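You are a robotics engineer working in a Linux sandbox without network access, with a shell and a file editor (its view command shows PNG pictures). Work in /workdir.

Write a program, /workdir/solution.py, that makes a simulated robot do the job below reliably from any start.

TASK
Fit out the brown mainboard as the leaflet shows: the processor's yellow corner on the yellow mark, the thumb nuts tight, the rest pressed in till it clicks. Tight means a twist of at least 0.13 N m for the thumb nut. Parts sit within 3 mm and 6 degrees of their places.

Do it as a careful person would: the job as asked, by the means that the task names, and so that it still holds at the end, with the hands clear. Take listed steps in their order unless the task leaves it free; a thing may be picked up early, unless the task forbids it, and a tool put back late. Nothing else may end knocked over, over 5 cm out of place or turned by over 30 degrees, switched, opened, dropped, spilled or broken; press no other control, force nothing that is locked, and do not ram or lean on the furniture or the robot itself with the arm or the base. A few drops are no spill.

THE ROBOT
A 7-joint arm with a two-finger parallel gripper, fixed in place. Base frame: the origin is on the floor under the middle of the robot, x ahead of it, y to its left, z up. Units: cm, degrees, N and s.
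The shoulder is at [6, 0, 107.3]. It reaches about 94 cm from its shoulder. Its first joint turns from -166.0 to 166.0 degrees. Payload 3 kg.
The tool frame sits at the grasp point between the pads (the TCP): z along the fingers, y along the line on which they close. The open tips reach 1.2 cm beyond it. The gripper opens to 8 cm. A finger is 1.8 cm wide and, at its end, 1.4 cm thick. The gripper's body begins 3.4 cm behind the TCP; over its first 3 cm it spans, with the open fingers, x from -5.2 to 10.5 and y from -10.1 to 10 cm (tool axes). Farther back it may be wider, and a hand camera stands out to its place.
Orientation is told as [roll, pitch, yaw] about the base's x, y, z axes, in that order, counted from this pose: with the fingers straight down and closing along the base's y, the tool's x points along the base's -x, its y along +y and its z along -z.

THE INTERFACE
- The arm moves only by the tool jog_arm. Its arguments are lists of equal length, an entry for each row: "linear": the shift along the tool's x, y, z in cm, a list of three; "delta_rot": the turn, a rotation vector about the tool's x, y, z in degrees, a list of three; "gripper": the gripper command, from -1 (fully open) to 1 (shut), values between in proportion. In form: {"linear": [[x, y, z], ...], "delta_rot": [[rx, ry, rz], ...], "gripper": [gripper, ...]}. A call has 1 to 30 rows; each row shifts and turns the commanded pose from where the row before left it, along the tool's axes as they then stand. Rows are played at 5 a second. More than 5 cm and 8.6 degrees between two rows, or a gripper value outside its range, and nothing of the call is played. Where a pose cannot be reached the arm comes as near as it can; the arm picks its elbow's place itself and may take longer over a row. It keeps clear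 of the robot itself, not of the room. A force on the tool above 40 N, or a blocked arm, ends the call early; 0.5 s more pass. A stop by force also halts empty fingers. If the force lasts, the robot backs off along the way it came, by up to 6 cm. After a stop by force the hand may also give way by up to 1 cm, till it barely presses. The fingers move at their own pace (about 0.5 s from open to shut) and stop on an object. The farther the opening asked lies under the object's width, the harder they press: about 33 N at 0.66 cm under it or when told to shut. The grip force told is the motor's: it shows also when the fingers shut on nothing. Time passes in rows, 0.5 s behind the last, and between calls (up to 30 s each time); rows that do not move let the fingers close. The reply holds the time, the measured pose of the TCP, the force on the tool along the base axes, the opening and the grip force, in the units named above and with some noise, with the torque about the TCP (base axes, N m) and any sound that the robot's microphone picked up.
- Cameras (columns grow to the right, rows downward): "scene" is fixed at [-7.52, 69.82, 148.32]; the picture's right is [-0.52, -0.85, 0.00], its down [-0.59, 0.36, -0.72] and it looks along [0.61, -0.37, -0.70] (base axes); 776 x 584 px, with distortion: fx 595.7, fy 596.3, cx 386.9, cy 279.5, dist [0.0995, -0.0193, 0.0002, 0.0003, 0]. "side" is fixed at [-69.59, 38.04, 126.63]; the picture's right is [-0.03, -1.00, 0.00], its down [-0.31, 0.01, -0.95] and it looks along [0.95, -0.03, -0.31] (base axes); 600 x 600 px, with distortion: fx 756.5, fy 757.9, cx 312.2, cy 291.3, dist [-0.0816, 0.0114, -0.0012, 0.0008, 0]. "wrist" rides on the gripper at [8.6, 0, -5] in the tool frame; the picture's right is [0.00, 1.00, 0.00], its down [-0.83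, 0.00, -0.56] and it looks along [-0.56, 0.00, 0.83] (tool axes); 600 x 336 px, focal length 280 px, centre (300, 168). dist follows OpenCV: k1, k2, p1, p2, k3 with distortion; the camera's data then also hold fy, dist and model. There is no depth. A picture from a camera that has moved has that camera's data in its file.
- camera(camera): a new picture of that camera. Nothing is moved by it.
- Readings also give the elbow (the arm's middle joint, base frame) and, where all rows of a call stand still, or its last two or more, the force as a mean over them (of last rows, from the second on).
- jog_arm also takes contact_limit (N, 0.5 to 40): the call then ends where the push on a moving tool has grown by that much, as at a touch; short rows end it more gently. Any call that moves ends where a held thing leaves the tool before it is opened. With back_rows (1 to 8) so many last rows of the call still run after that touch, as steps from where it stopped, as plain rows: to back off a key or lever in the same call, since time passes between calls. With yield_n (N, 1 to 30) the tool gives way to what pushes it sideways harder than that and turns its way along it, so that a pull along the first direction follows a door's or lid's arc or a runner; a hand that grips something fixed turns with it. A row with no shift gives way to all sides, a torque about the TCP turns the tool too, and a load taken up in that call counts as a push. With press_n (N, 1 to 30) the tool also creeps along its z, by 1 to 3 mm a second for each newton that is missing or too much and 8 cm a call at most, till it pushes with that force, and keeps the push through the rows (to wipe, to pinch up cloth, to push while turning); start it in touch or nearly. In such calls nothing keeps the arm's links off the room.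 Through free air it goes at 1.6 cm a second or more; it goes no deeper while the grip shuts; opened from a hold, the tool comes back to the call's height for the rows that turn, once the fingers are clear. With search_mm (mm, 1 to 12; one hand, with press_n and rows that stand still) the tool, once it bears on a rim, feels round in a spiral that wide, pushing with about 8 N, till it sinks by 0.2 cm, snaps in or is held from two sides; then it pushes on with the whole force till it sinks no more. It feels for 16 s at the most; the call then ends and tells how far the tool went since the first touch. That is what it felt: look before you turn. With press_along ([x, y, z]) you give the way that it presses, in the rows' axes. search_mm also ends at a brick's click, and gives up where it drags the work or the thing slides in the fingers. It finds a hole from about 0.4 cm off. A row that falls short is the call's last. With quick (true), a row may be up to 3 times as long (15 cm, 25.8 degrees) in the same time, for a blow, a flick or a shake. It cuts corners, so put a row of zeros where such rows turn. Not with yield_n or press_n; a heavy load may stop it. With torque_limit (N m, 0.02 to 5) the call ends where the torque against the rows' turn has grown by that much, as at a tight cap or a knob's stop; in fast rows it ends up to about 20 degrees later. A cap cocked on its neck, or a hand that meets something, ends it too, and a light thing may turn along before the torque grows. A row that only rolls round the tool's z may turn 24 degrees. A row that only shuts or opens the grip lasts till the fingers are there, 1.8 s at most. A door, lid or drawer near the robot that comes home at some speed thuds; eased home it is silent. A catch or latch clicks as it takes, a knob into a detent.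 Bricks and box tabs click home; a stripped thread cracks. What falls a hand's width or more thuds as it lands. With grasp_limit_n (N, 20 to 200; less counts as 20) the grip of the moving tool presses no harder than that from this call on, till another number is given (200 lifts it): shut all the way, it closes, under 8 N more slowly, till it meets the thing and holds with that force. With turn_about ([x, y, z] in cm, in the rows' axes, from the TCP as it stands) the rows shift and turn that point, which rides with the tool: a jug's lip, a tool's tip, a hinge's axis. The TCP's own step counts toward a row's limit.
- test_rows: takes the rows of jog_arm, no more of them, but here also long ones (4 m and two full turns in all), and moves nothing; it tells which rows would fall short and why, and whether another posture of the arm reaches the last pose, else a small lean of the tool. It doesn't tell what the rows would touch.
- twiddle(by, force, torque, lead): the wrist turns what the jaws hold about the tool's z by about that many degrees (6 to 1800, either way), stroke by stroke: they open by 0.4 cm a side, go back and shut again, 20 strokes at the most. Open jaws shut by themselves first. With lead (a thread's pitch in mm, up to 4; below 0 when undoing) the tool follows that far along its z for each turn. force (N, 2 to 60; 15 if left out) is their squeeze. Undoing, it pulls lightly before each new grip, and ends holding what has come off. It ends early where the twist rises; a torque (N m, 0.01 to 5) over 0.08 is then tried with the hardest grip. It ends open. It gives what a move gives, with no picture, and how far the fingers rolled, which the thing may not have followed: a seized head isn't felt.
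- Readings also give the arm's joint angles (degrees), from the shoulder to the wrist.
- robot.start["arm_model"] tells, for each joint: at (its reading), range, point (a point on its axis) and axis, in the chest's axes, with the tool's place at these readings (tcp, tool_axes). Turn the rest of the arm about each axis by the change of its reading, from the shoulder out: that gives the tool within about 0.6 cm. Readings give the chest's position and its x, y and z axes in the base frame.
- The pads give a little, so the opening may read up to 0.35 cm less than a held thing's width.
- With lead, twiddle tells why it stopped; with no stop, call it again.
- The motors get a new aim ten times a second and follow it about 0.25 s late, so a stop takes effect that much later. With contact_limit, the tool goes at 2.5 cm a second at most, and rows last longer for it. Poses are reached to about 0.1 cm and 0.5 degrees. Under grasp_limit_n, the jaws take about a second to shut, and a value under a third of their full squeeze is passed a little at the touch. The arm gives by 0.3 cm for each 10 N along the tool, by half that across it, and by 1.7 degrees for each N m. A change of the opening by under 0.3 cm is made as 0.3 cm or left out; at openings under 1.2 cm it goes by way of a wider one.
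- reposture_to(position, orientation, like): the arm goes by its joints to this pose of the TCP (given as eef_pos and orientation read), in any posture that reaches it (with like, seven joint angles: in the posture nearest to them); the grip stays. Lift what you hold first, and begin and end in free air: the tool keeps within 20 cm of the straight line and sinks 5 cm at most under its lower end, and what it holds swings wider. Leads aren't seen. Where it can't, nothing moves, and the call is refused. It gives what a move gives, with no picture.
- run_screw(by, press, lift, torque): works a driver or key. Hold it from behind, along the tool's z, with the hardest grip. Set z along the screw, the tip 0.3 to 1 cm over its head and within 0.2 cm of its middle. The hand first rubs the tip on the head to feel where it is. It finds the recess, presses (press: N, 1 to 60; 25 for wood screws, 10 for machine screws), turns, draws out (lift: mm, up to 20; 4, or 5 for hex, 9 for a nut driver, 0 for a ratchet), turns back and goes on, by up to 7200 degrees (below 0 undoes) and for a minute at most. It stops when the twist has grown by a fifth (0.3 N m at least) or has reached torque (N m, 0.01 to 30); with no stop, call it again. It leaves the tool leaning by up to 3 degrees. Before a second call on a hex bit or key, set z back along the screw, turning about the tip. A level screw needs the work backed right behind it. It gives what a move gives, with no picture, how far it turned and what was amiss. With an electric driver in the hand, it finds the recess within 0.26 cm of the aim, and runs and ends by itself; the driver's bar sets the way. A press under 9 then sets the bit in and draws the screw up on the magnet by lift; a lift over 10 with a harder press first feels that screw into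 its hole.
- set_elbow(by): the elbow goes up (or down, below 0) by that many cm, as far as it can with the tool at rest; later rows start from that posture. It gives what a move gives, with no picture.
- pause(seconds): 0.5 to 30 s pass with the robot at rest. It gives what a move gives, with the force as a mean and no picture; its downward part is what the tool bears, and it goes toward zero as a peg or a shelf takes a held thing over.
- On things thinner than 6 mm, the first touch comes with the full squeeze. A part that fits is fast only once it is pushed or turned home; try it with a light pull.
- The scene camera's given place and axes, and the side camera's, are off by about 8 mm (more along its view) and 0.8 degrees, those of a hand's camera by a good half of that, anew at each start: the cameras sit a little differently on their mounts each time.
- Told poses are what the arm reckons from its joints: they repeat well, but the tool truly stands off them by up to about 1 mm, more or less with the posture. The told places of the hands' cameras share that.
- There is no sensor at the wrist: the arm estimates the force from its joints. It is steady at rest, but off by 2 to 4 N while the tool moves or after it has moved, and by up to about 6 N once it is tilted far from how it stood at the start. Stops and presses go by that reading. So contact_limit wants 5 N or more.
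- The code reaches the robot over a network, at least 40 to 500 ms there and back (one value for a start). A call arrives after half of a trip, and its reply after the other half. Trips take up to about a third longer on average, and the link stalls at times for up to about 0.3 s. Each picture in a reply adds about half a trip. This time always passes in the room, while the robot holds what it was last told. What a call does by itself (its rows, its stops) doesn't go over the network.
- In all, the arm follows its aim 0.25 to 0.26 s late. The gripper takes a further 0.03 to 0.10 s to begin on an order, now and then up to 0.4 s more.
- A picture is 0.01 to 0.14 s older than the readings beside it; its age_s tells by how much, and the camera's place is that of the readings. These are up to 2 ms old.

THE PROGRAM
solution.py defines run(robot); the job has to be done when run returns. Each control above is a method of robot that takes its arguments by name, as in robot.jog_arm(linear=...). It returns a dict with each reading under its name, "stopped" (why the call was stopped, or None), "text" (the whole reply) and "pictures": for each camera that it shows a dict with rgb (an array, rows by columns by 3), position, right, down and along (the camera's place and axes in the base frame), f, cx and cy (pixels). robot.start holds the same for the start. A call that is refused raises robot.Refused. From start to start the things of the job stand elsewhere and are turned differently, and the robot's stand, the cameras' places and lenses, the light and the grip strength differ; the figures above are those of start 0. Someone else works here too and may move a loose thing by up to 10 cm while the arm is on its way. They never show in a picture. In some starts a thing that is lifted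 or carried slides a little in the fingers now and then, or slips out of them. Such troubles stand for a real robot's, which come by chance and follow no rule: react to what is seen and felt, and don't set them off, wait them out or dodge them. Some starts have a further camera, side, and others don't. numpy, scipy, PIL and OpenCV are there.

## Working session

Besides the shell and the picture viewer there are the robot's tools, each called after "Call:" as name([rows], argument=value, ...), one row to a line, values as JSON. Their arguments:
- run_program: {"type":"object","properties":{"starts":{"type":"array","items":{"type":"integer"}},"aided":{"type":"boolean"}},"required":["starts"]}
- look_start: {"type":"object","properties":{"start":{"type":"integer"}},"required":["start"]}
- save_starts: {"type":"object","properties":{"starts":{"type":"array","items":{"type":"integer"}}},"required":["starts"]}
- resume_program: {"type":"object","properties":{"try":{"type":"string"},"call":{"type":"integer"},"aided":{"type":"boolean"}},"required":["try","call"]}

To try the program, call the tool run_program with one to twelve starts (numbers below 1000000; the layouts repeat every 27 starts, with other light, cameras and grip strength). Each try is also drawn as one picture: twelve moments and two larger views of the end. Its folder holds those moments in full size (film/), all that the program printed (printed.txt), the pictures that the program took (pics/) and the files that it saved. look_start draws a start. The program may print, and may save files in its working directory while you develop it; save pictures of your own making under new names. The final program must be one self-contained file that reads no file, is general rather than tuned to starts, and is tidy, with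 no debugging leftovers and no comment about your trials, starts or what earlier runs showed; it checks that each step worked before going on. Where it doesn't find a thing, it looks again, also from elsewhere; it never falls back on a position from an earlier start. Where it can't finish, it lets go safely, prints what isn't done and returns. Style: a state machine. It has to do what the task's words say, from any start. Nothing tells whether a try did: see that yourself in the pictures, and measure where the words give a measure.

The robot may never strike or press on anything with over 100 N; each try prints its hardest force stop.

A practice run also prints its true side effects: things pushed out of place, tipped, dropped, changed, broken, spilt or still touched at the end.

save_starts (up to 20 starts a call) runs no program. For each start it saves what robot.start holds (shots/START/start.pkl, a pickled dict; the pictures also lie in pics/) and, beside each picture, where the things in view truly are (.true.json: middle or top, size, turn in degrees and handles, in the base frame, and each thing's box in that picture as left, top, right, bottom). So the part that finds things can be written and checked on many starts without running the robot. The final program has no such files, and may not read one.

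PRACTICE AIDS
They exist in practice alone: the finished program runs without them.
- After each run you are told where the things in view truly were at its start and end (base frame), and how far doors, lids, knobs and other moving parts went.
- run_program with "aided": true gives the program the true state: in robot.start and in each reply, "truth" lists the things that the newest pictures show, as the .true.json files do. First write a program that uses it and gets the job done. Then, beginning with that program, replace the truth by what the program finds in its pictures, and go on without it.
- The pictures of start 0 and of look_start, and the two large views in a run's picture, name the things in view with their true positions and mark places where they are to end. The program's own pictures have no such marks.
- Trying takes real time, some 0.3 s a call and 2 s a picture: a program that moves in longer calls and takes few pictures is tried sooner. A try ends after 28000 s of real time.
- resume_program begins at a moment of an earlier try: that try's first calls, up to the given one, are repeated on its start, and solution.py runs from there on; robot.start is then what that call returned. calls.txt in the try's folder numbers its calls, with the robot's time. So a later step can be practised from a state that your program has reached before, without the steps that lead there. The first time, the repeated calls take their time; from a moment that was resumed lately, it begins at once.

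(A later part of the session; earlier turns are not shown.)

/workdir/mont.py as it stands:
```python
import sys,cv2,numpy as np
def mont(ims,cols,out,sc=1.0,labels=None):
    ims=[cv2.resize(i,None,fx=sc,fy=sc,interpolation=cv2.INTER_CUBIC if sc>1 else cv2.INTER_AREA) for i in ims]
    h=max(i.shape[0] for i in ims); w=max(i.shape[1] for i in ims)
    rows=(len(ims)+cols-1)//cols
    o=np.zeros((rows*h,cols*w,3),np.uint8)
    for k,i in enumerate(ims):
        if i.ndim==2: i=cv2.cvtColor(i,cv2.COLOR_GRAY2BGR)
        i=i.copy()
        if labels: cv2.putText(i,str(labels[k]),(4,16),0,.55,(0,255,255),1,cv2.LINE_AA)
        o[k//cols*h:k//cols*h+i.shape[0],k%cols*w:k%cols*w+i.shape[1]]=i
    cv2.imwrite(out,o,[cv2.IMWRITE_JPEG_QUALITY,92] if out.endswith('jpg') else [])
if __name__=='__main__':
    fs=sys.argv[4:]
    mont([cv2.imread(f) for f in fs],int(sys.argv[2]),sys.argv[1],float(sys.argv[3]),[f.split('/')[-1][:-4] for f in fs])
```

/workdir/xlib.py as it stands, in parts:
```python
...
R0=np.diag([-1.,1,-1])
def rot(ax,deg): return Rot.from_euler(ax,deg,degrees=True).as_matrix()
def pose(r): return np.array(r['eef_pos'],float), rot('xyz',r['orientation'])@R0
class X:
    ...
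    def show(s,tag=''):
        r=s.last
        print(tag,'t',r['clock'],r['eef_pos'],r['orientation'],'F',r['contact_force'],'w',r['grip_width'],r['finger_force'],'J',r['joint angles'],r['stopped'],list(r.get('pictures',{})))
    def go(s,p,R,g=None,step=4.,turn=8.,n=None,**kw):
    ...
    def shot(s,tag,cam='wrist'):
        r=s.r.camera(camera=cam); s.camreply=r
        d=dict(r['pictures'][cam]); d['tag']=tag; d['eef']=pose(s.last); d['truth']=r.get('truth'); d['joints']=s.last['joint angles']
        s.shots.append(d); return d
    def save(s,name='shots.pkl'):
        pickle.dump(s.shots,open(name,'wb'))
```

View /workdir/view/a.jpg

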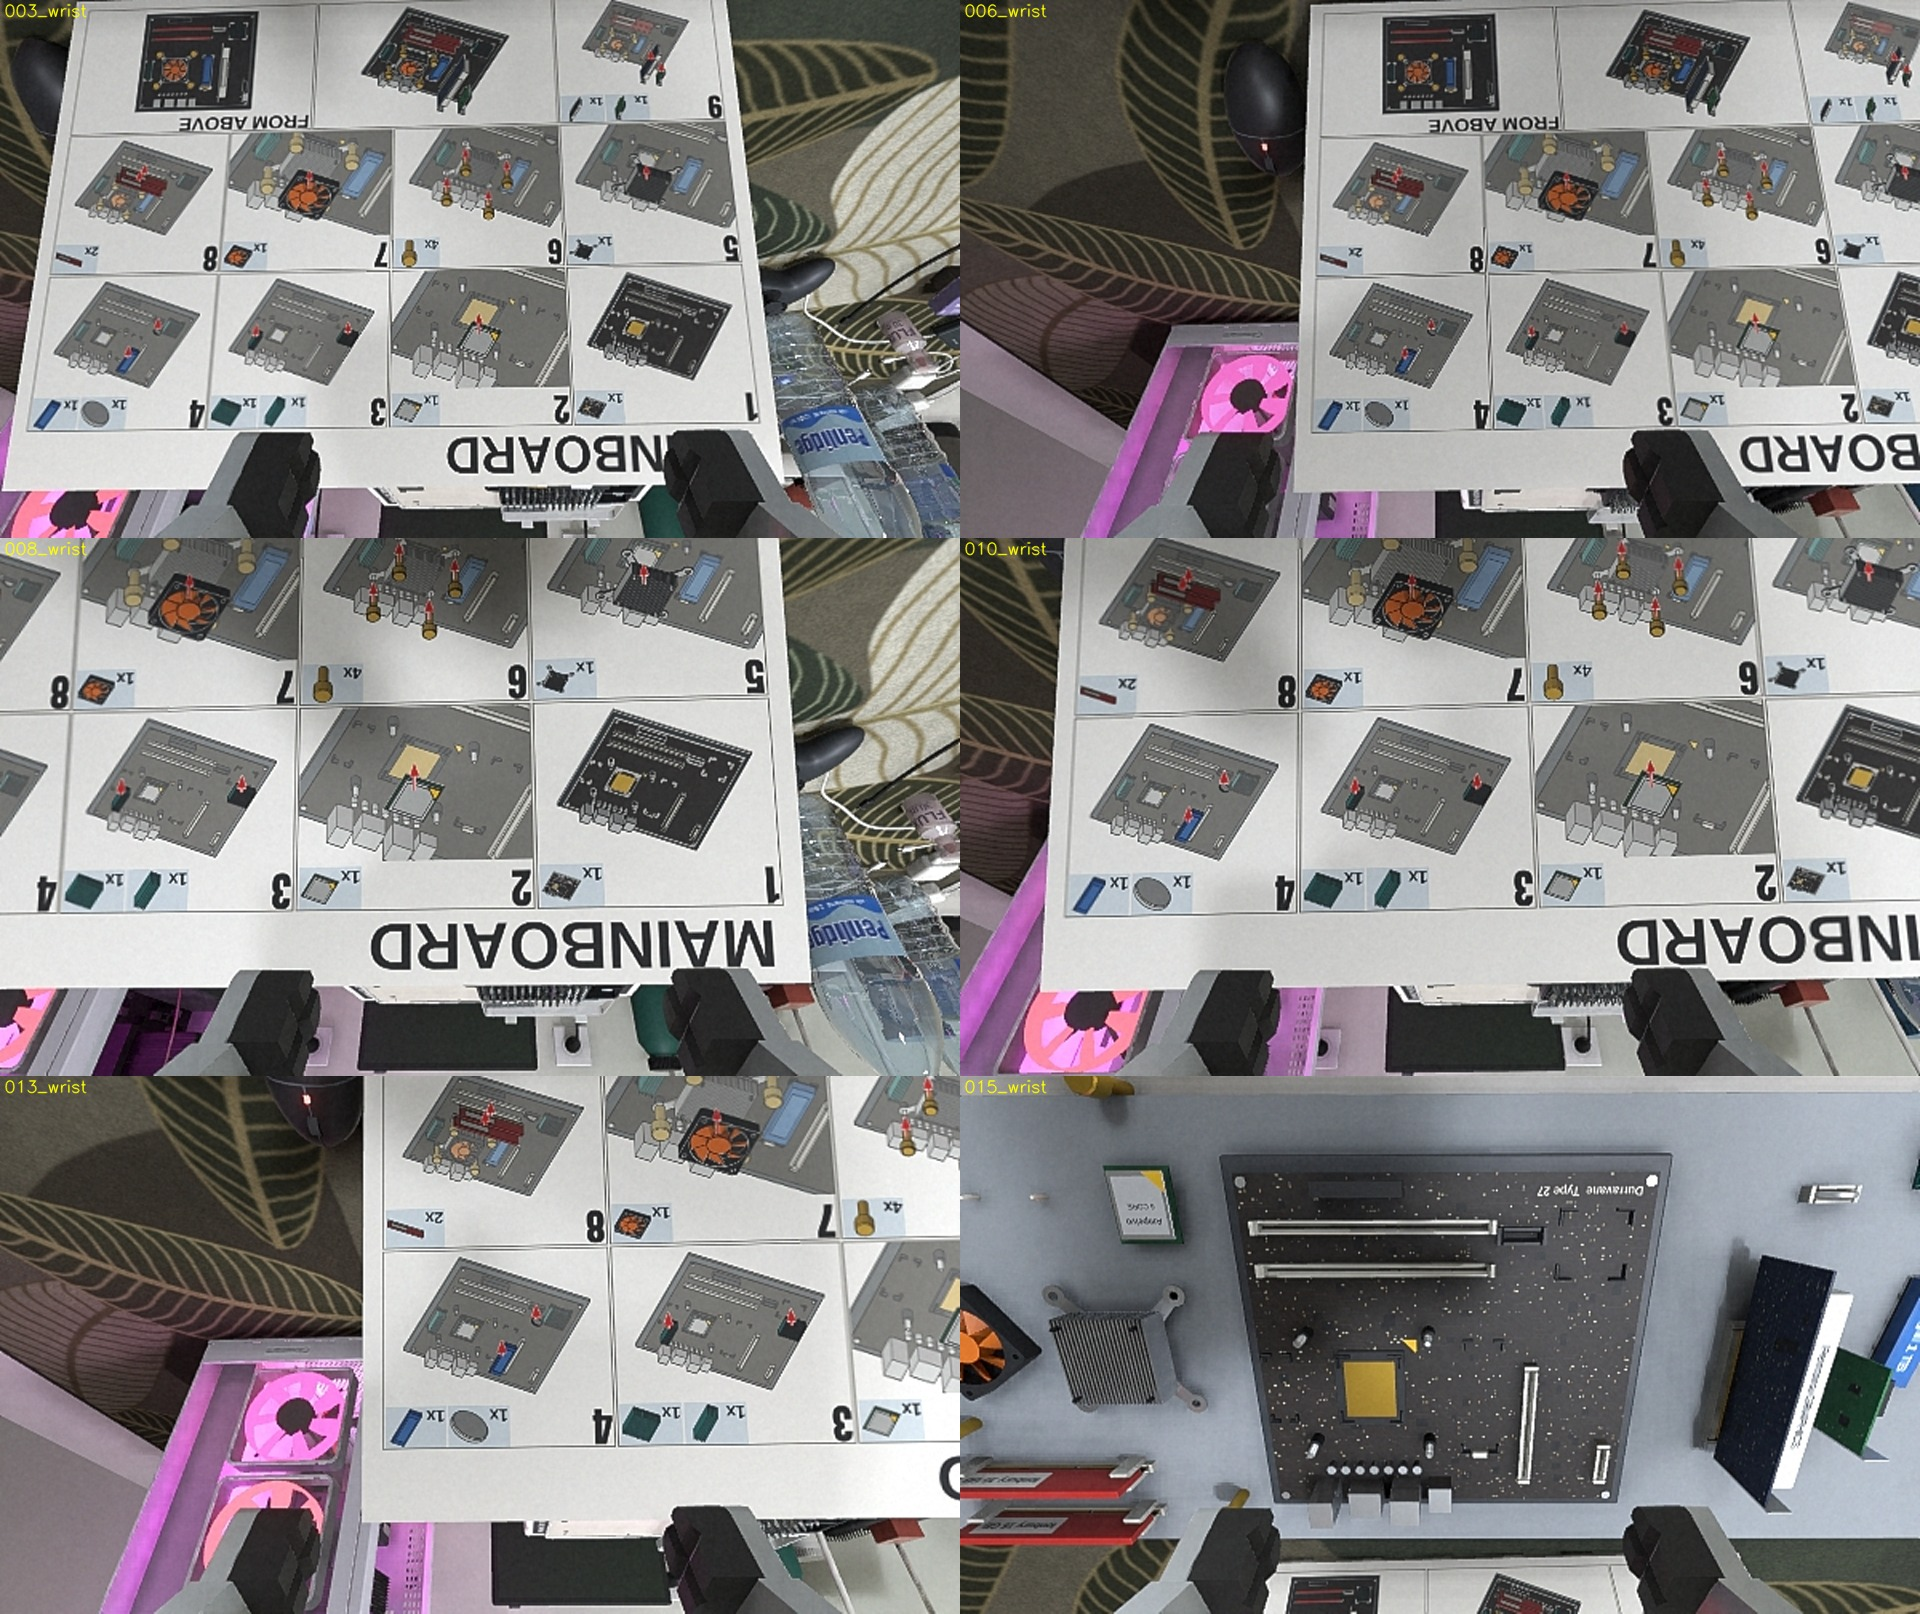

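View /workdir/view/b.jpg

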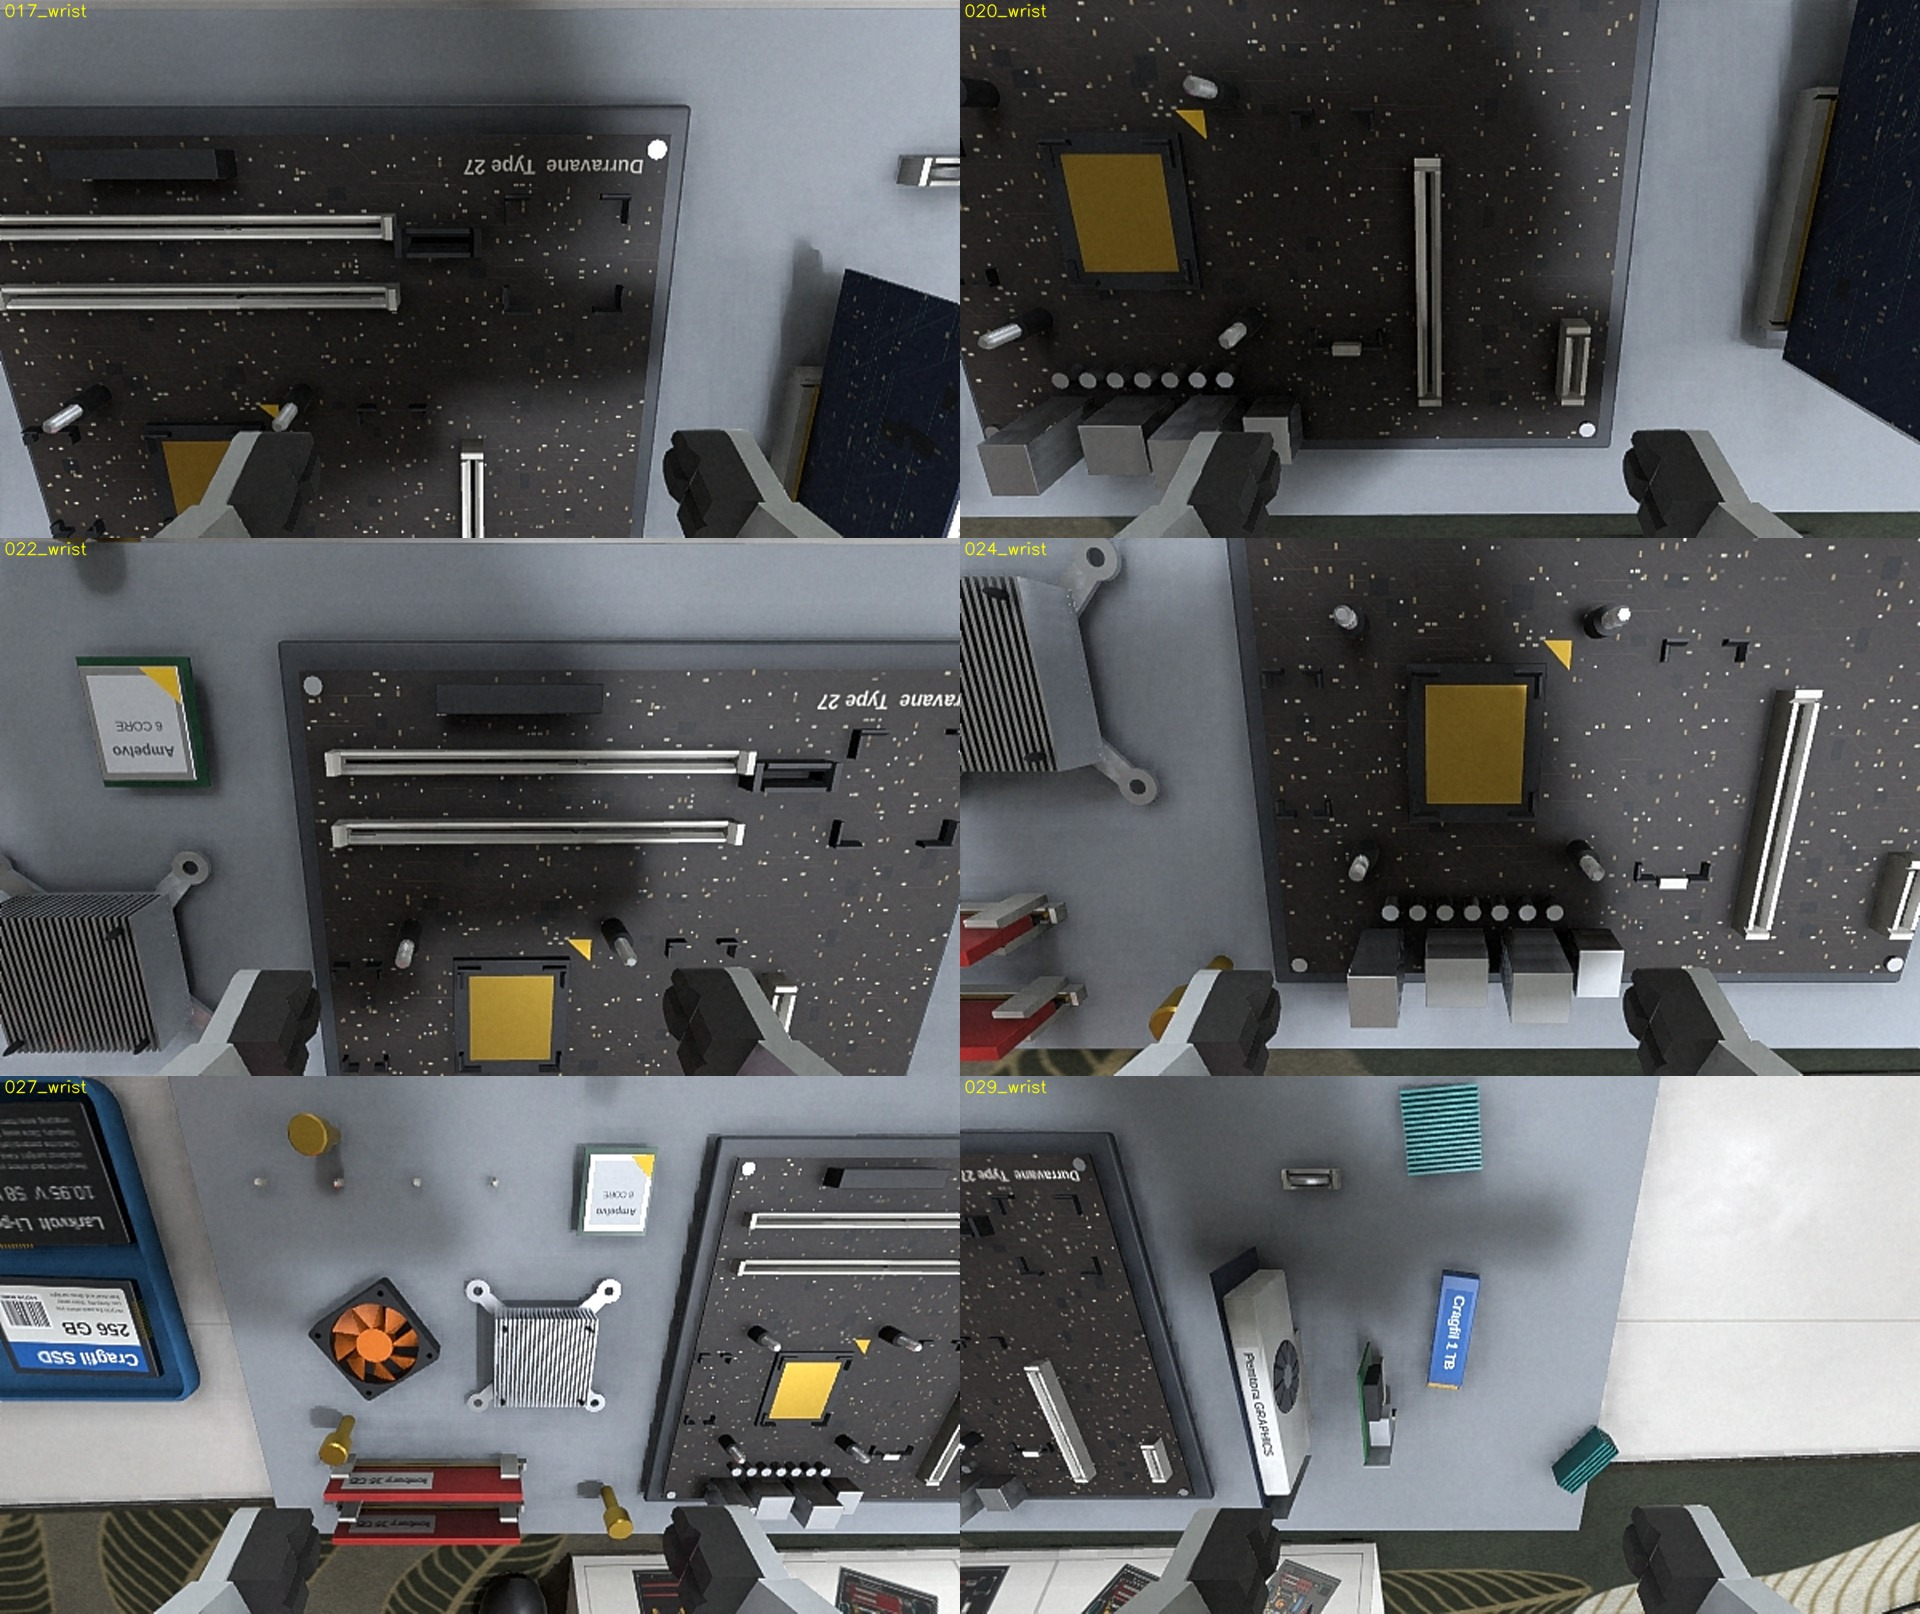

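```bash
cd /workdir; python3 - <<'E'
import cv2,numpy as np
from mont import mont
P='runs/004_start5/pics/'
a=cv2.imread(P+'008_wrist.png'); b=cv2.imread(P+'010_wrist.png'); c=cv2.imread(P+'003_wrist.png')
mont([a[0:110,185:335][::-1,::-1],b[0:110,365:515][::-1,::-1],c[0:90,60:210][::-1,::-1],c[0:90,200:350][::-1,::-1]],2,'view/a.jpg',5)
E
```

```text
(no output)
```

View /workdir/view/a.jpg

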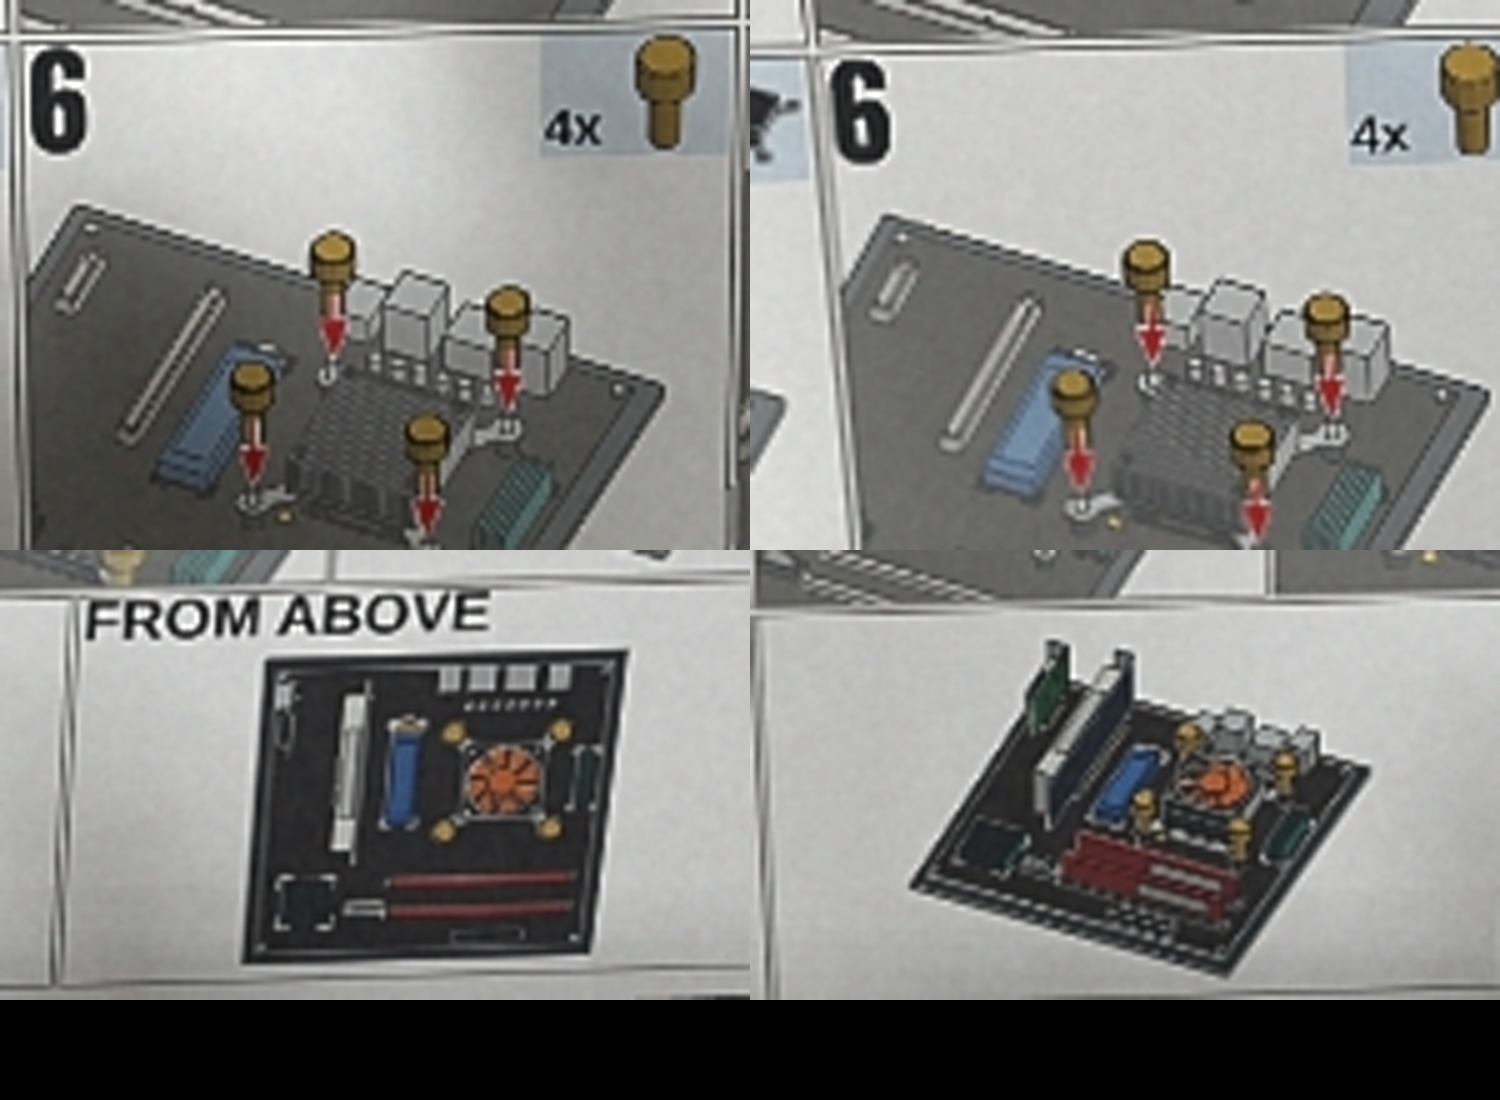

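View /workdir/runs/004_start5/film.png

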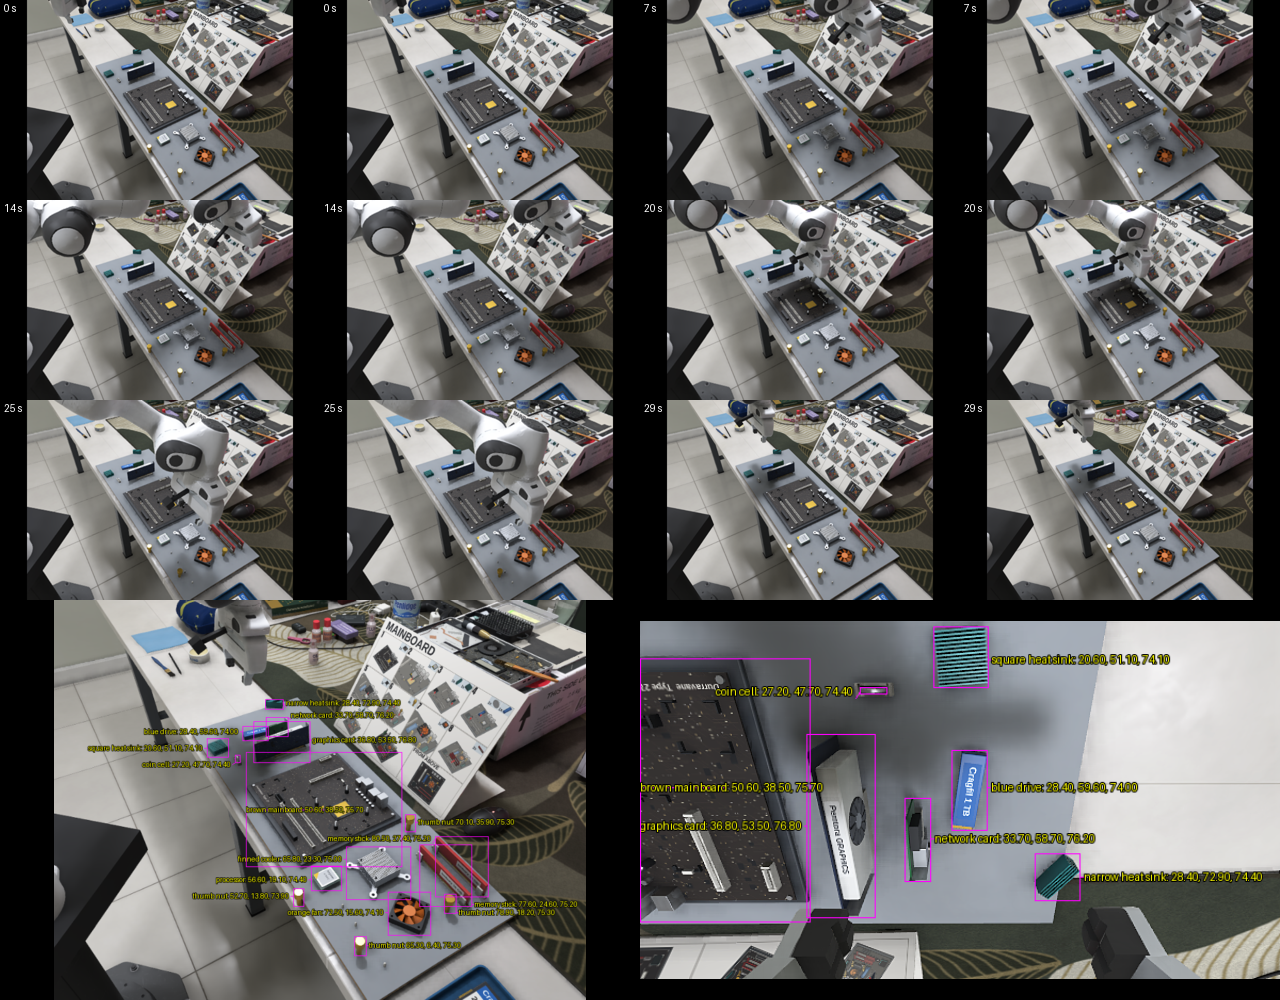

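```bash
cd /workdir; python3 - <<'E'
import pickle,numpy as np,cv2
from xlib import *
from mont import mont
ims=[]
for s in range(30):
    d=pickle.load(open(f'shots/{s}/start.pkl','rb')); w=d['pictures']['wrist']; p,R=pose(d)
    if s<14: print(s,(R.T@(w['position']-p)).round(2),(R.T@w['along']).round(3),(R.T@w['right']).round(3),w['f'],w['cx'],w['cy'],w['rgb'].shape,w.get('dist'), d['arm_model']['point'][0])
    ims.append(w['rgb'][:,:,::-1])
mont(ims[:12],4,'view/a.jpg',.8,list(range(12)))
print(d['arm_model'])
E
cat > e2.py <<'E'
def run(robot):
    x=X(robot); x.show()
    B=np.array([50.55,38.55,0]); M=rot('z',-45)
    def W(u,v,z): return B+M@np.array([u,v,z])
    def look(tag,u,v,z,d,yaw=0,lean=0,roll=0):
        R=rot('z',45+yaw)@rot('x',roll)@rot('y',34.2-lean)@R0
        al=R@np.array([-.5626,0,.8268])
        p=W(u,v,z)-al*d-R@np.array([8.6,0,-5])
        pts=np.array([[0,4,1.2],[0,-4,1.2]]+[[a,b,-3.4] for a in(-5.2,10.5) for b in(-10,10)])@R.T+p
        q=(pts-B)@M
        if q[:,2].min()<zmin[0] or (q[:,1]>17+(q[:,2]-72)*.5).any():
            print('skip',tag,q[:,2].min(),q[:,1].max()); return
        if np.linalg.norm(p-pose(x.last)[0])>9 or True:
            x.go(pose(x.last)[0]*[1,1,0]+[0,0,max(90,pose(x.last)[0][2])],pose(x.last)[1]); x.go([p[0],p[1],max(90,p[2])],R)
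        x.go(p,R); x.go(p,R,n=2)
        x.show(tag); x.shot(tag)
    zmin=[79]
    for yaw in(0,-90,90):
      for u,v in((-6,-6),(-6,5),(6,5),(6,-6)):
        look('board',u,v,74,17,yaw,20)
      look('board',0,0,74,27,yaw,20)
    zmin=[76]
    look('cpu',18,-9.5,74,14,0,20);look('cpu',18,-9.5,74,14,0,55);look('cpu',18,-9.5,74,14,-90,50)
    zmin=[78]
    look('cool',21,0,75,15,0,10);look('cool',21,0,75,16,0,60);look('cool',21,0,75,16,-90,60)
    look('fan',32,-1,74,16,0,10);look('fan',32,-1,74,16,0,60)
    look('mem',29,9,75,17,0,20);look('mem',29,9,75,19,0,70);look('mem',29,9,75,19,-90,60);look('mem',29,9,75,19,90,60)
    look('nut',33,-12,75,15,0,60)
    look('board',4,4,75,18,0,70);look('board',-6,4,75,18,0,70);look('board',0,-6,75,18,0,70)
    zmin=[81.5]
    look('gpu',-20,1,77,18,90,65);look('gpu',-20,1,77,18,0,30);look('gpu',-20,1,77,18,-90,65);look('gpu',-20,1,77,20,0,70)
    look('net',-26,2,77,16,-90,65);look('net',-26,2,77,16,0,30)
    zmin=[77]
    look('coin',-23,-10,74,14,0,20);look('coin',-23,-10,74,15,0,65)
    look('sq',-30,-12,74,14,0,20);look('sq',-30,-12,74,15,0,65);look('sq',-30,-12,74,15,-90,65)
    look('drv',-32,-1,74,20,0,10);look('drv',-32,-1,74,17,-90,40)
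    look('nar',-40,9,74,14,0,20);look('nar',-40,9,74,15,-45,65);look('nar',-40,9,74,15,-125,65)
    x.go(pose(x.last)[0]*[1,1,0]+[0,0,92],pose(x.last)[1])
    for g in(-1,-.5,0,.5,1):
        x.go(W(-42,-8,78),rot('z',45)@R0,g=g,n=8); x.show('grip'); x.shot('grip')
    x.save()
E
cat xlib.py e2.py > solution.py
```

```text
0 [ 8.59 -0.08 -5.02] [-0.563  0.001  0.827] [-0.     1.    -0.001] 280.3 300.0 168.0 (336, 600, 3) None [6.0, 0.0, 0.0]
1 [ 8.68 -0.03 -5.03] [-0.563  0.     0.827] [-0.  1. -0.] 280.3 300.0 168.0 (336, 600, 3) None [6.0, 0.0, 0.0]
2 [ 8.68  0.03 -5.03] [-0.563  0.001  0.827] [ 0.001  1.    -0.   ] 280.3 300.0 168.0 (336, 600, 3) None [6.0, 0.0, 0.0]
3 [ 8.64 -0.04 -5.03] [-0.564  0.     0.826] [0.001 1.    0.001] 280.3 300.0 168.0 (336, 600, 3) None [6.0, 0.0, 0.0]
4 [ 8.61 -0.06 -5.05] [-0.563  0.002  0.826] [ 0.002  1.    -0.001] 280.3 300.0 168.0 (336, 600, 3) None [6.0, 0.0, 0.0]
5 [ 8.6  -0.05 -5.04] [-0.562 -0.001  0.827] [-0.001  1.     0.   ] 280.3 300.0 168.0 (336, 600, 3) None [6.0, 0.0, 0.0]
6 [ 8.6   0.05 -5.04] [-0.561 -0.001  0.828] [-0.  1.  0.] 280.3 300.0 168.0 (336, 600, 3) None [6.0, 0.0, 0.0]
7 [ 8.55 -0.05 -5.08] [-0.561 -0.001  0.828] [-0.     1.     0.001] 280.3 300.0 168.0 (336, 600, 3) None [6.0, 0.0, 0.0]
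8 [ 8.54  0.04 -5.05] [-0.563  0.002  0.827] [0.004 1.    0.001] 280.3 300.0 168.0 (336, 600, 3) None [6.0, 0.0, 0.0]
9 [ 8.62 -0.03 -5.07] [-0.563 -0.     0.826] [-0.001  1.    -0.   ] 280.3 300.0 168.0 (336, 600, 3) None [6.0, 0.0, 0.0]
10 [ 8.65  0.03 -5.06] [-0.563  0.001  0.826] [ 0.     1.    -0.001] 280.3 300.0 168.0 (336, 600, 3) None [6.0, 0.0, 0.0]
11 [ 8.66 -0.05 -5.06] [-0.562  0.     0.827] [-0.     1.    -0.001] 280.3 300.0 168.0 (336, 600, 3) None [6.0, 0.0, 0.0]
12 [ 8.57 -0.06 -5.05] [-0.562 -0.     0.827] [-0.  1.  0.] 280.3 300.0 168.0 (336, 600, 3) None [6.0, 0.0, 0.0]
13 [ 8.6   0.04 -5.02] [-0.562  0.     0.828] [0.001 1.    0.   ] 280.3 300.0 168.0 (336, 600, 3) None [6.0, 0.0, 0.0]
{'at': [58.71, -23.68, 0.84, 155.71, 0.46, 48.0, 59.15], 'range': [[-164.0, 164.0], [-99.0, 99.0], [-164.0, 164.0], [6.0, 174.0], [-164.0, 164.0], [-33.0, 179.0], [-209.0, 119.0]], 'point': [[6.0, 0.0, 0.0], [6.0, 0.0, 0.0], [-0.59, -10.84, 28.94], [3.23, -4.33, 32.25], [20.62, 24.94, 12.67], [20.62, 24.94, 12.67], [25.13, 32.5, 1.97]], 'axis': [[0.0, 0.0, 1.0], [-0.8545, 0.5194, 0.0], [-0.2086, -0.3432, 0.9158], [-0.8614, 0.5078, -0.0059], [0.3806, 0.6379, -0.6695], [-0.8587, 0.5124, 0.0], [-0.0002, -0.0004, -1.0]], 'slides': [False, False, False, False, False, False, False], 'tcp': [25.12, 32.49, -8.03], 'tool_axes': [[-1.0, -0.0004, 0.0002], [-0.0004, 1.0, -0.0004], [-0.0002, -0.0004, -1.0]]}
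```

View /workdir/view/a.jpg

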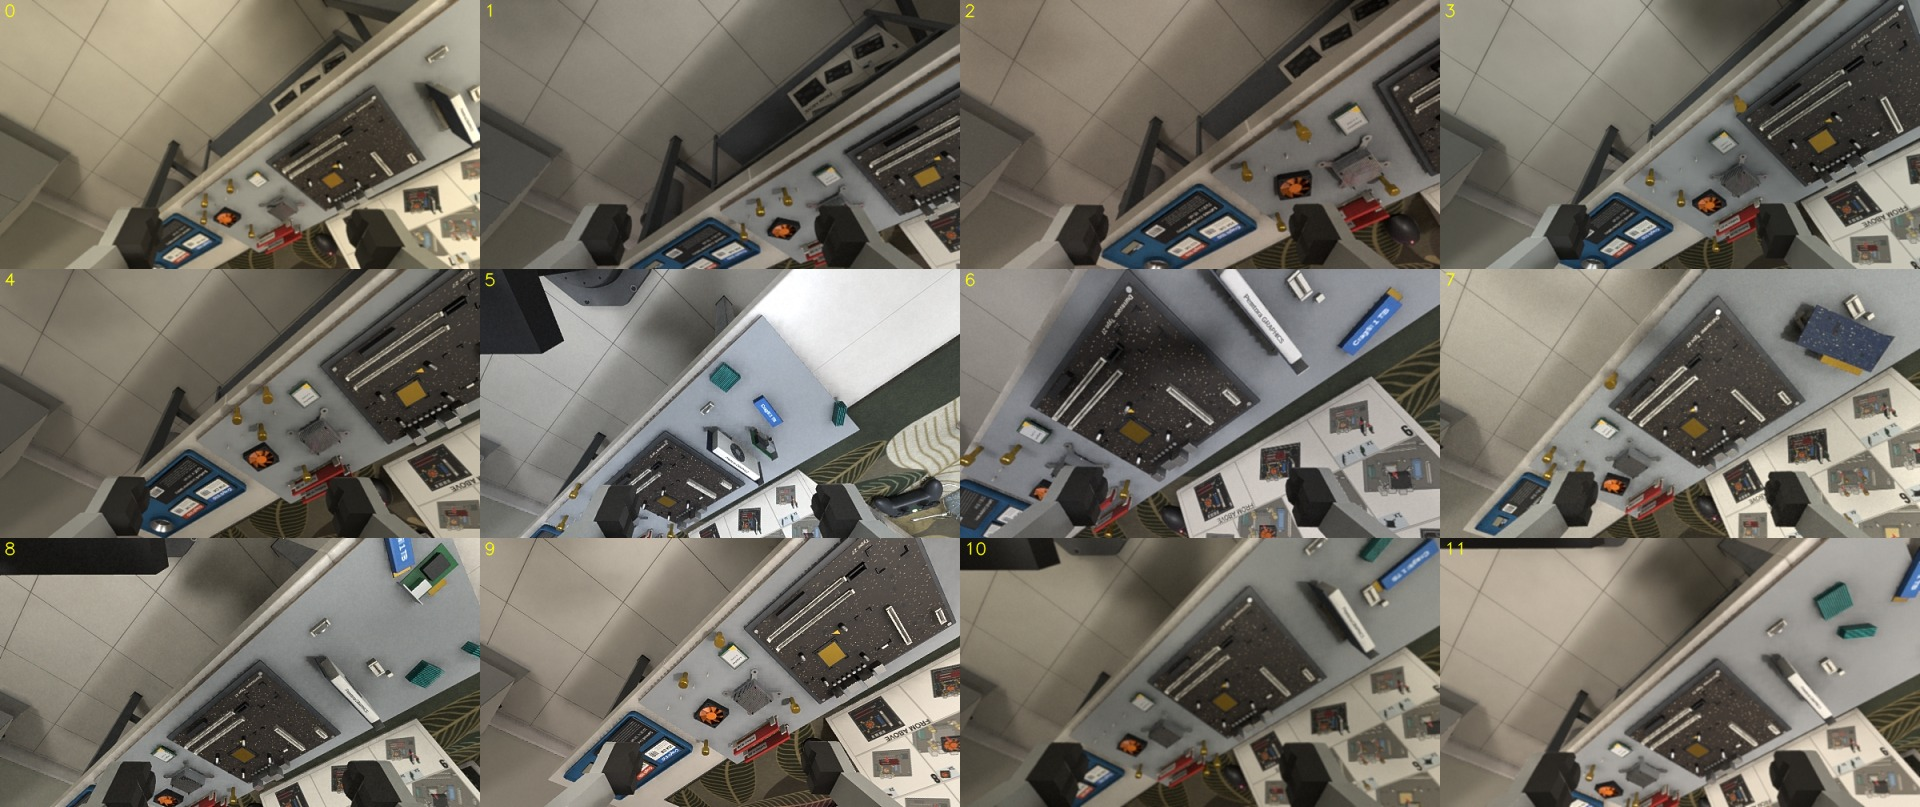

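Call:
run_program(starts=[5], aided=true)

```text
start 5: the program crashed; ended at 52 s after 54 calls; force stops 0; side effects: none; picture: runs/005_start5/film.png
truly, at the start (base frame, cm): processor middle [56.6, 19.1, 74.4], turned -45.0 degrees; finned cooler middle [65.8, 23.3, 75.0], turned -45.0 degrees; thumb nut middle [65.3, 6.4, 75.3], turned 176.0 degrees; thumb nut middle [70.1, 35.9, 75.3], turned -14.0 degrees; thumb nut middle [78.9, 18.2, 75.3], turned 41.0 degrees; thumb nut middle [52.7, 13.8, 73.9], turned 155.0 degrees; orange fan middle [72.5, 15.6, 74.1], turned -101.0 degrees; memory stick middle [77.6, 24.6, 75.2], turned -45.0 degrees; memory stick middle [80.5, 27.4, 75.2], turned -45.0 degrees; graphics card middle [36.8, 53.5, 76.8], turned -45.0 degrees; network card middle [33.7, 58.7, 76.2], turned -45.0 degrees; blue drive middle [28.4, 59.6, 74.0], turned -53.0 degrees; square heat sink middle [20.6, 51.1, 74.1], turned -130.0 degrees; narrow heat sink middle [28.4, 72.9, 74.4], turned -81.0 degrees; coin cell middle [27.2, 47.7, 74.4], turned -45.0 degrees
truly, at the end (base frame, cm): processor middle [56.6, 19.1, 74.4], turned -45.0 degrees; finned cooler middle [65.8, 23.3, 75.0], turned -45.0 degrees; thumb nut middle [65.3, 6.4, 75.3], turned 176.0 degrees; thumb nut middle [70.1, 35.9, 75.3], turned -14.0 degrees; thumb nut middle [78.9, 18.2, 75.3], turned 41.0 degrees; thumb nut middle [52.7, 13.8, 73.9], turned 155.0 degrees; orange fan middle [72.5, 15.6, 74.1], turned -101.0 degrees; memory stick middle [77.6, 24.6, 75.2], turned -45.0 degrees; memory stick middle [80.5, 27.4, 75.2], turned -45.0 degrees; graphics card middle [36.8, 53.5, 76.8], turned -45.0 degrees; network card middle [33.7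, 58.7, 76.2], turned -45.0 degrees; blue drive middle [28.4, 59.6, 74.0], turned -53.0 degrees; square heat sink middle [20.6, 51.1, 74.1], turned -130.0 degrees; narrow heat sink middle [28.4, 72.9, 74.4], turned -81.0 degrees; coin cell middle [27.2, 47.7, 74.4], turned -45.0 degrees; brown mainboard middle [50.6, 38.5, 75.7], turned -45.0 degrees
 t 0.0 [11.66, 50.33, 103.58] [0.0, 0.0, 0.0] F [0.0, 0.0, 0.0] w 8.0 0.1 J [77.6, -4.7, 5.9, 129.6, 0.6, 55.1, 83.1] None ['scene', 'wrist', 'side']
board t 5.3 [42.93, 39.43, 83.07] [0.2, 14.2, 44.9] F [0.4, 0.1, -0.1] w 8.0 0.0 J [55.4, 27.1, -8.8, 117.8, 6.2, 49.8, -2.4] None []
board t 9.8 [50.76, 47.26, 82.91] [-0.1, 14.1, 45.0] F [-1.2, -0.4, -0.4] w 8.0 0.1 J [53.7, 43.4, -8.8, 89.0, 7.1, 62.3, -2.6] None []
board t 14.4 [59.22, 38.76, 83.01] [-0.1, 14.1, 45.0] F [0.3, -0.6, 0.6] w 8.0 0.1 J [45.8, 44.8, -11.5, 86.9, 6.7, 63.1, -12.2] None []
board t 18.9 [51.43, 30.94, 83.06] [0.0, 14.3, 45.0] F [2.1, 0.0, -0.4] w 8.0 0.0 J [47.6, 28.7, -13.1, 115.7, 5.0, 50.5, -13.3] None []
board t 23.0 [49.05, 37.06, 92.35] [0.1, 13.9, 45.0] F [-2.2, 0.8, 0.2] w 8.0 0.0 J [51.1, 21.3, -10.9, 110.5, 3.3, 62.4, -6.4] None []
board t 29.1 [42.95, 37.7, 82.99] [0.1, 14.3, -45.2] F [-0.3, -1.6, 0.3] w 8.0 0.1 J [56.3, 22.0, -12.2, 129.4, 35.3, 34.0, 59.8] None []
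board t 33.5 [50.7, 45.37, 83.0] [0.1, 14.3, -45.0] F [-0.8, -1.9, 1.1] w 8.0 0.0 J [55.3, 36.0, -13.4, 105.3, 32.5, 44.4, 64.9] None []
board t 38.4 [59.24, 36.88, 83.06] [0.1, 14.3, -45.0] F [-0.1, 0.2, 1.4] w 8.0 0.0 J [46.7, 38.8, -16.5, 100.3, 32.5, 49.9, 55.5] None []
board t 42.8 [51.46, 29.13, 83.02] [0.2, 14.3, -45.0] F [-0.7, -0.1, -1.1] w 8.0 0.0 J [48.9, 24.9, -18.4, 124.7, 34.7, 40.1, 48.4] None []
board t 47.1 [49.04, 40.09, 92.44] [0.1, 14.3, -45.1] F [-2.8, -1.7, 0.3] w 8.0 0.0 J [55.8, 19.1, -16.7, 116.6, 26.3, 49.3, 67.0] None []
Traceback (most recent call last):
  File "solution.py", line 52, in run
    look('board',u,v,74,17,yaw,20)
    ~~~~^^^^^^^^^^^^^^^^^^^^^^^^^^
  File "solution.py", line 47, in look
    x.go(p,R); x.go(p,R,n=2)
               ~~~~^^^^^^^^^
  File "solution.py", line 24, in go
    s.last=s.r.jog_arm(linear=lin[i:i+30],delta_rot=dr[i:i+30],gripper=[s.g]*len(lin[i:i+30]),**kw)
           ~~~~~~~~~~~^^^^^^^^^^^^^^^^^^^^^^^^^^^^^^^^^^^^^^^^^^^^^^^^^^^^^^^^^^^^^^^^^^^^^^^^^^^^^
Refused: row 1 steps farther than a row can; nothing moved
```

```bash
cd /workdir; python3 - <<'E'
s=open('e2.py').read()
s=s.replace("x.go([p[0],p[1],max(90,p[2])],R)\n","\n            if abs(yaw-ly[0])>120: x.go(pose(x.last)[0],rot('z',45)@R0)\n            ly[0]=yaw; x.go([p[0],p[1],max(90,p[2])],R)\n")
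s=s.replace("    zmin=[79]\n","    zmin=[79]; ly=[0]\n").replace("x.go(p,R,n=2)","x.go(p,R)")
s=s.replace("for yaw in(0,-90,90):","for yaw in(0,-90,80):")
open('e2.py','w').write(s)
E
cat xlib.py e2.py > solution.py
```

```text
(no output)
```

Call:
run_program(starts=[5], aided=true)

```text
start 5: the program ran to its end; ended at 259 s after 233 calls; force stops 0; side effects: none; picture: runs/006_start5/film.png
truly, at the start (base frame, cm): processor middle [56.6, 19.1, 74.4], turned -45.0 degrees; finned cooler middle [65.8, 23.3, 75.0], turned -45.0 degrees; thumb nut middle [65.3, 6.4, 75.3], turned 176.0 degrees; thumb nut middle [70.1, 35.9, 75.3], turned -14.0 degrees; thumb nut middle [78.9, 18.2, 75.3], turned 41.0 degrees; thumb nut middle [52.7, 13.8, 73.9], turned 155.0 degrees; orange fan middle [72.5, 15.6, 74.1], turned -101.0 degrees; memory stick middle [77.6, 24.6, 75.2], turned -45.0 degrees; memory stick middle [80.5, 27.4, 75.2], turned -45.0 degrees; graphics card middle [36.8, 53.5, 76.8], turned -45.0 degrees; network card middle [33.7, 58.7, 76.2], turned -45.0 degrees; blue drive middle [28.4, 59.6, 74.0], turned -53.0 degrees; square heat sink middle [20.6, 51.1, 74.1], turned -130.0 degrees; narrow heat sink middle [28.4, 72.9, 74.4], turned -81.0 degrees; coin cell middle [27.2, 47.7, 74.4], turned -45.0 degrees
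truly, at the end (base frame, cm): processor middle [56.6, 19.1, 74.4], turned -45.0 degrees; finned cooler middle [65.8, 23.3, 75.0], turned -45.0 degrees; thumb nut middle [65.3, 6.4, 75.3], turned 176.0 degrees; thumb nut middle [70.1, 35.9, 75.3], turned -14.0 degrees; thumb nut middle [78.9, 18.2, 75.3], turned 41.0 degrees; thumb nut middle [52.7, 13.8, 73.9], turned 155.0 degrees; orange fan middle [72.5, 15.6, 74.1], turned -101.0 degrees; memory stick middle [77.6, 24.6, 75.2], turned -45.0 degrees; memory stick middle [80.5, 27.4, 75.2], turned -45.0 degrees; graphics card middle [36.8, 53.5, 76.8], turned -45.0 degrees; network card middle [33.7, 58.7, 76.2], turned -45.0 degrees; blue drive middle [28.4, 59.6, 74.0], turned -53.0 degrees; square heat sink middle [20.6, 51.1, 74.1], turned -130.0 degrees; narrow heat sink middle [28.4, 72.9, 74.4], turned -81.0 degrees; coin cell middle [27.2, 47.7, 74.4], turned -45.0 degrees; blue brush middle [-13.7, 87.2, 72.3], turned -37.0 degrees
 112.6, 54.8, 50.6, -126.9] None []
gpu t 181.2 [36.52, 52.78, 86.97] [0.1, 4.5, 45.1] F [-2.4, -0.6, 1.7] w 8.0 0.1 J [94.9, 34.5, -38.1, 109.3, 28.7, 50.6, -3.8] None []
gpu t 187.2 [32.59, 57.92, 84.76] [-0.2, -30.6, -44.8] F [0.1, 1.7, 0.0] w 8.0 0.1 J [119.8, 63.5, -60.9, 93.8, 27.7, 64.1, 100.6] None []
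skip gpu 81.42068585899273 -5.670337222824238
skip net 81.40658635375428 12.000000000000014
net t 193.2 [33.76, 58.54, 85.29] [0.4, 4.1, 44.8] F [-1.0, -0.5, 0.4] w 8.0 0.1 J [94.5, 41.1, -34.5, 99.9, 30.4, 52.6, 1.2] None []
coin t 197.7 [28.96, 49.34, 80.18] [0.3, 14.3, 44.9] F [-0.3, -1.1, 1.2] w 8.0 0.1 J [97.4, 36.7, -34.2, 115.6, 32.5, 52.0, -3.1] None []
coin t 203.1 [24.56, 45.17, 80.39] [-0.2, -30.9, 45.5] F [-2.8, -1.8, 0.7] w 8.0 0.0 J [111.2, 32.2, -38.2, 151.3, -3.3, -23.4, 39.8] None []
sq t 208.5 [22.53, 52.86, 80.18] [0.2, 14.1, 44.9] F [-0.8, 1.3, 0.9] w 8.0 0.0 J [101.9, 36.7, -31.7, 114.1, 32.8, 51.7, 4.0] None []
sq t 213.8 [18.2, 48.61, 80.45] [0.0, -30.5, 45.3] F [-3.5, -0.9, 0.4] w 8.0 0.0 J [126.3, 34.7, -44.5, 148.3, -6.2, -16.9, 53.0] None []
sq t 220.3 [18.23, 53.9, 80.5] [-0.2, -30.6, -45.0] F [-0.5, -0.2, 1.1] w 8.0 0.1 J [134.9, 55.3, -55.2, 109.8, 23.9, 58.0, 114.1] None []
drv t 226.7 [28.87, 62.06, 85.56] [-0.3, 24.3, 44.7] F [0.3, 1.4, 0.9] w 8.0 0.1 J [86.9, 53.0, -29.1, 73.2, 30.3, 84.5, 8.6] None []
drv t 233.0 [25.85, 61.74, 82.93] [0.0, -5.9, -44.9] F [-0.8, -0.8, -0.3] w 8.0 0.0 J [114.4, 50.6, -47.5, 99.7, 39.1, 52.0, 95.9] None []
nar t 239.5 [29.65, 72.87, 88.39] [-1.6, 12.2, 33.9] F [1.1, -0.8, 0.0] w 8.0 0.0 J [75.0, 71.1, -14.4, 31.2, 19.2, 89.7, 32.8] None []
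nar t 244.9 [25.02, 73.15, 80.41] [0.0, -31.1, -0.2] F [-1.5, -1.4, -0.3] w 8.0 0.1 J [105.6, 63.1, -35.3, 75.6, -0.1, 45.3, 88.4] None []
skip nar 77.9844736267482 25.457831429204735
grip t 248.5 [15.11, 62.66, 78.0] [0.2, -0.1, 45.1] F [-1.4, -1.2, 1.2] w 8.0 0.0 J [89.8, 40.2, -8.2, 106.9, 9.9, 33.3, 30.1] None []
grip t 251.1 [15.22, 62.63, 77.97] [-0.3, 0.3, 45.0] F [0.1, -0.9, 1.5] w 6.01 0.0 J [89.9, 40.3, -8.4, 106.5, 9.6, 34.2, 30.4] None []
grip t 253.7 [15.23, 62.61, 77.96] [0.2, 0.0, 45.0] F [-0.5, -0.6, 1.8] w 4.0 0.1 J [89.7, 40.2, -8.2, 106.9, 9.9, 33.5, 30.1] None []
grip t 256.3 [15.21, 62.56, 77.96] [-0.1, -0.4, 45.0] F [-0.8, -0.6, 0.9] w 2.0 0.1 J [90.1, 40.1, -8.5, 107.2, 9.5, 33.1, 30.6] None []
grip t 259.0 [15.22, 62.56, 77.95] [0.2, 0.0, 45.0] F [-0.6, 0.0, 0.7] w 0.0 22.6 J [89.7, 40.2, -8.2, 107.0, 9.8, 33.4, 30.1] None []
```

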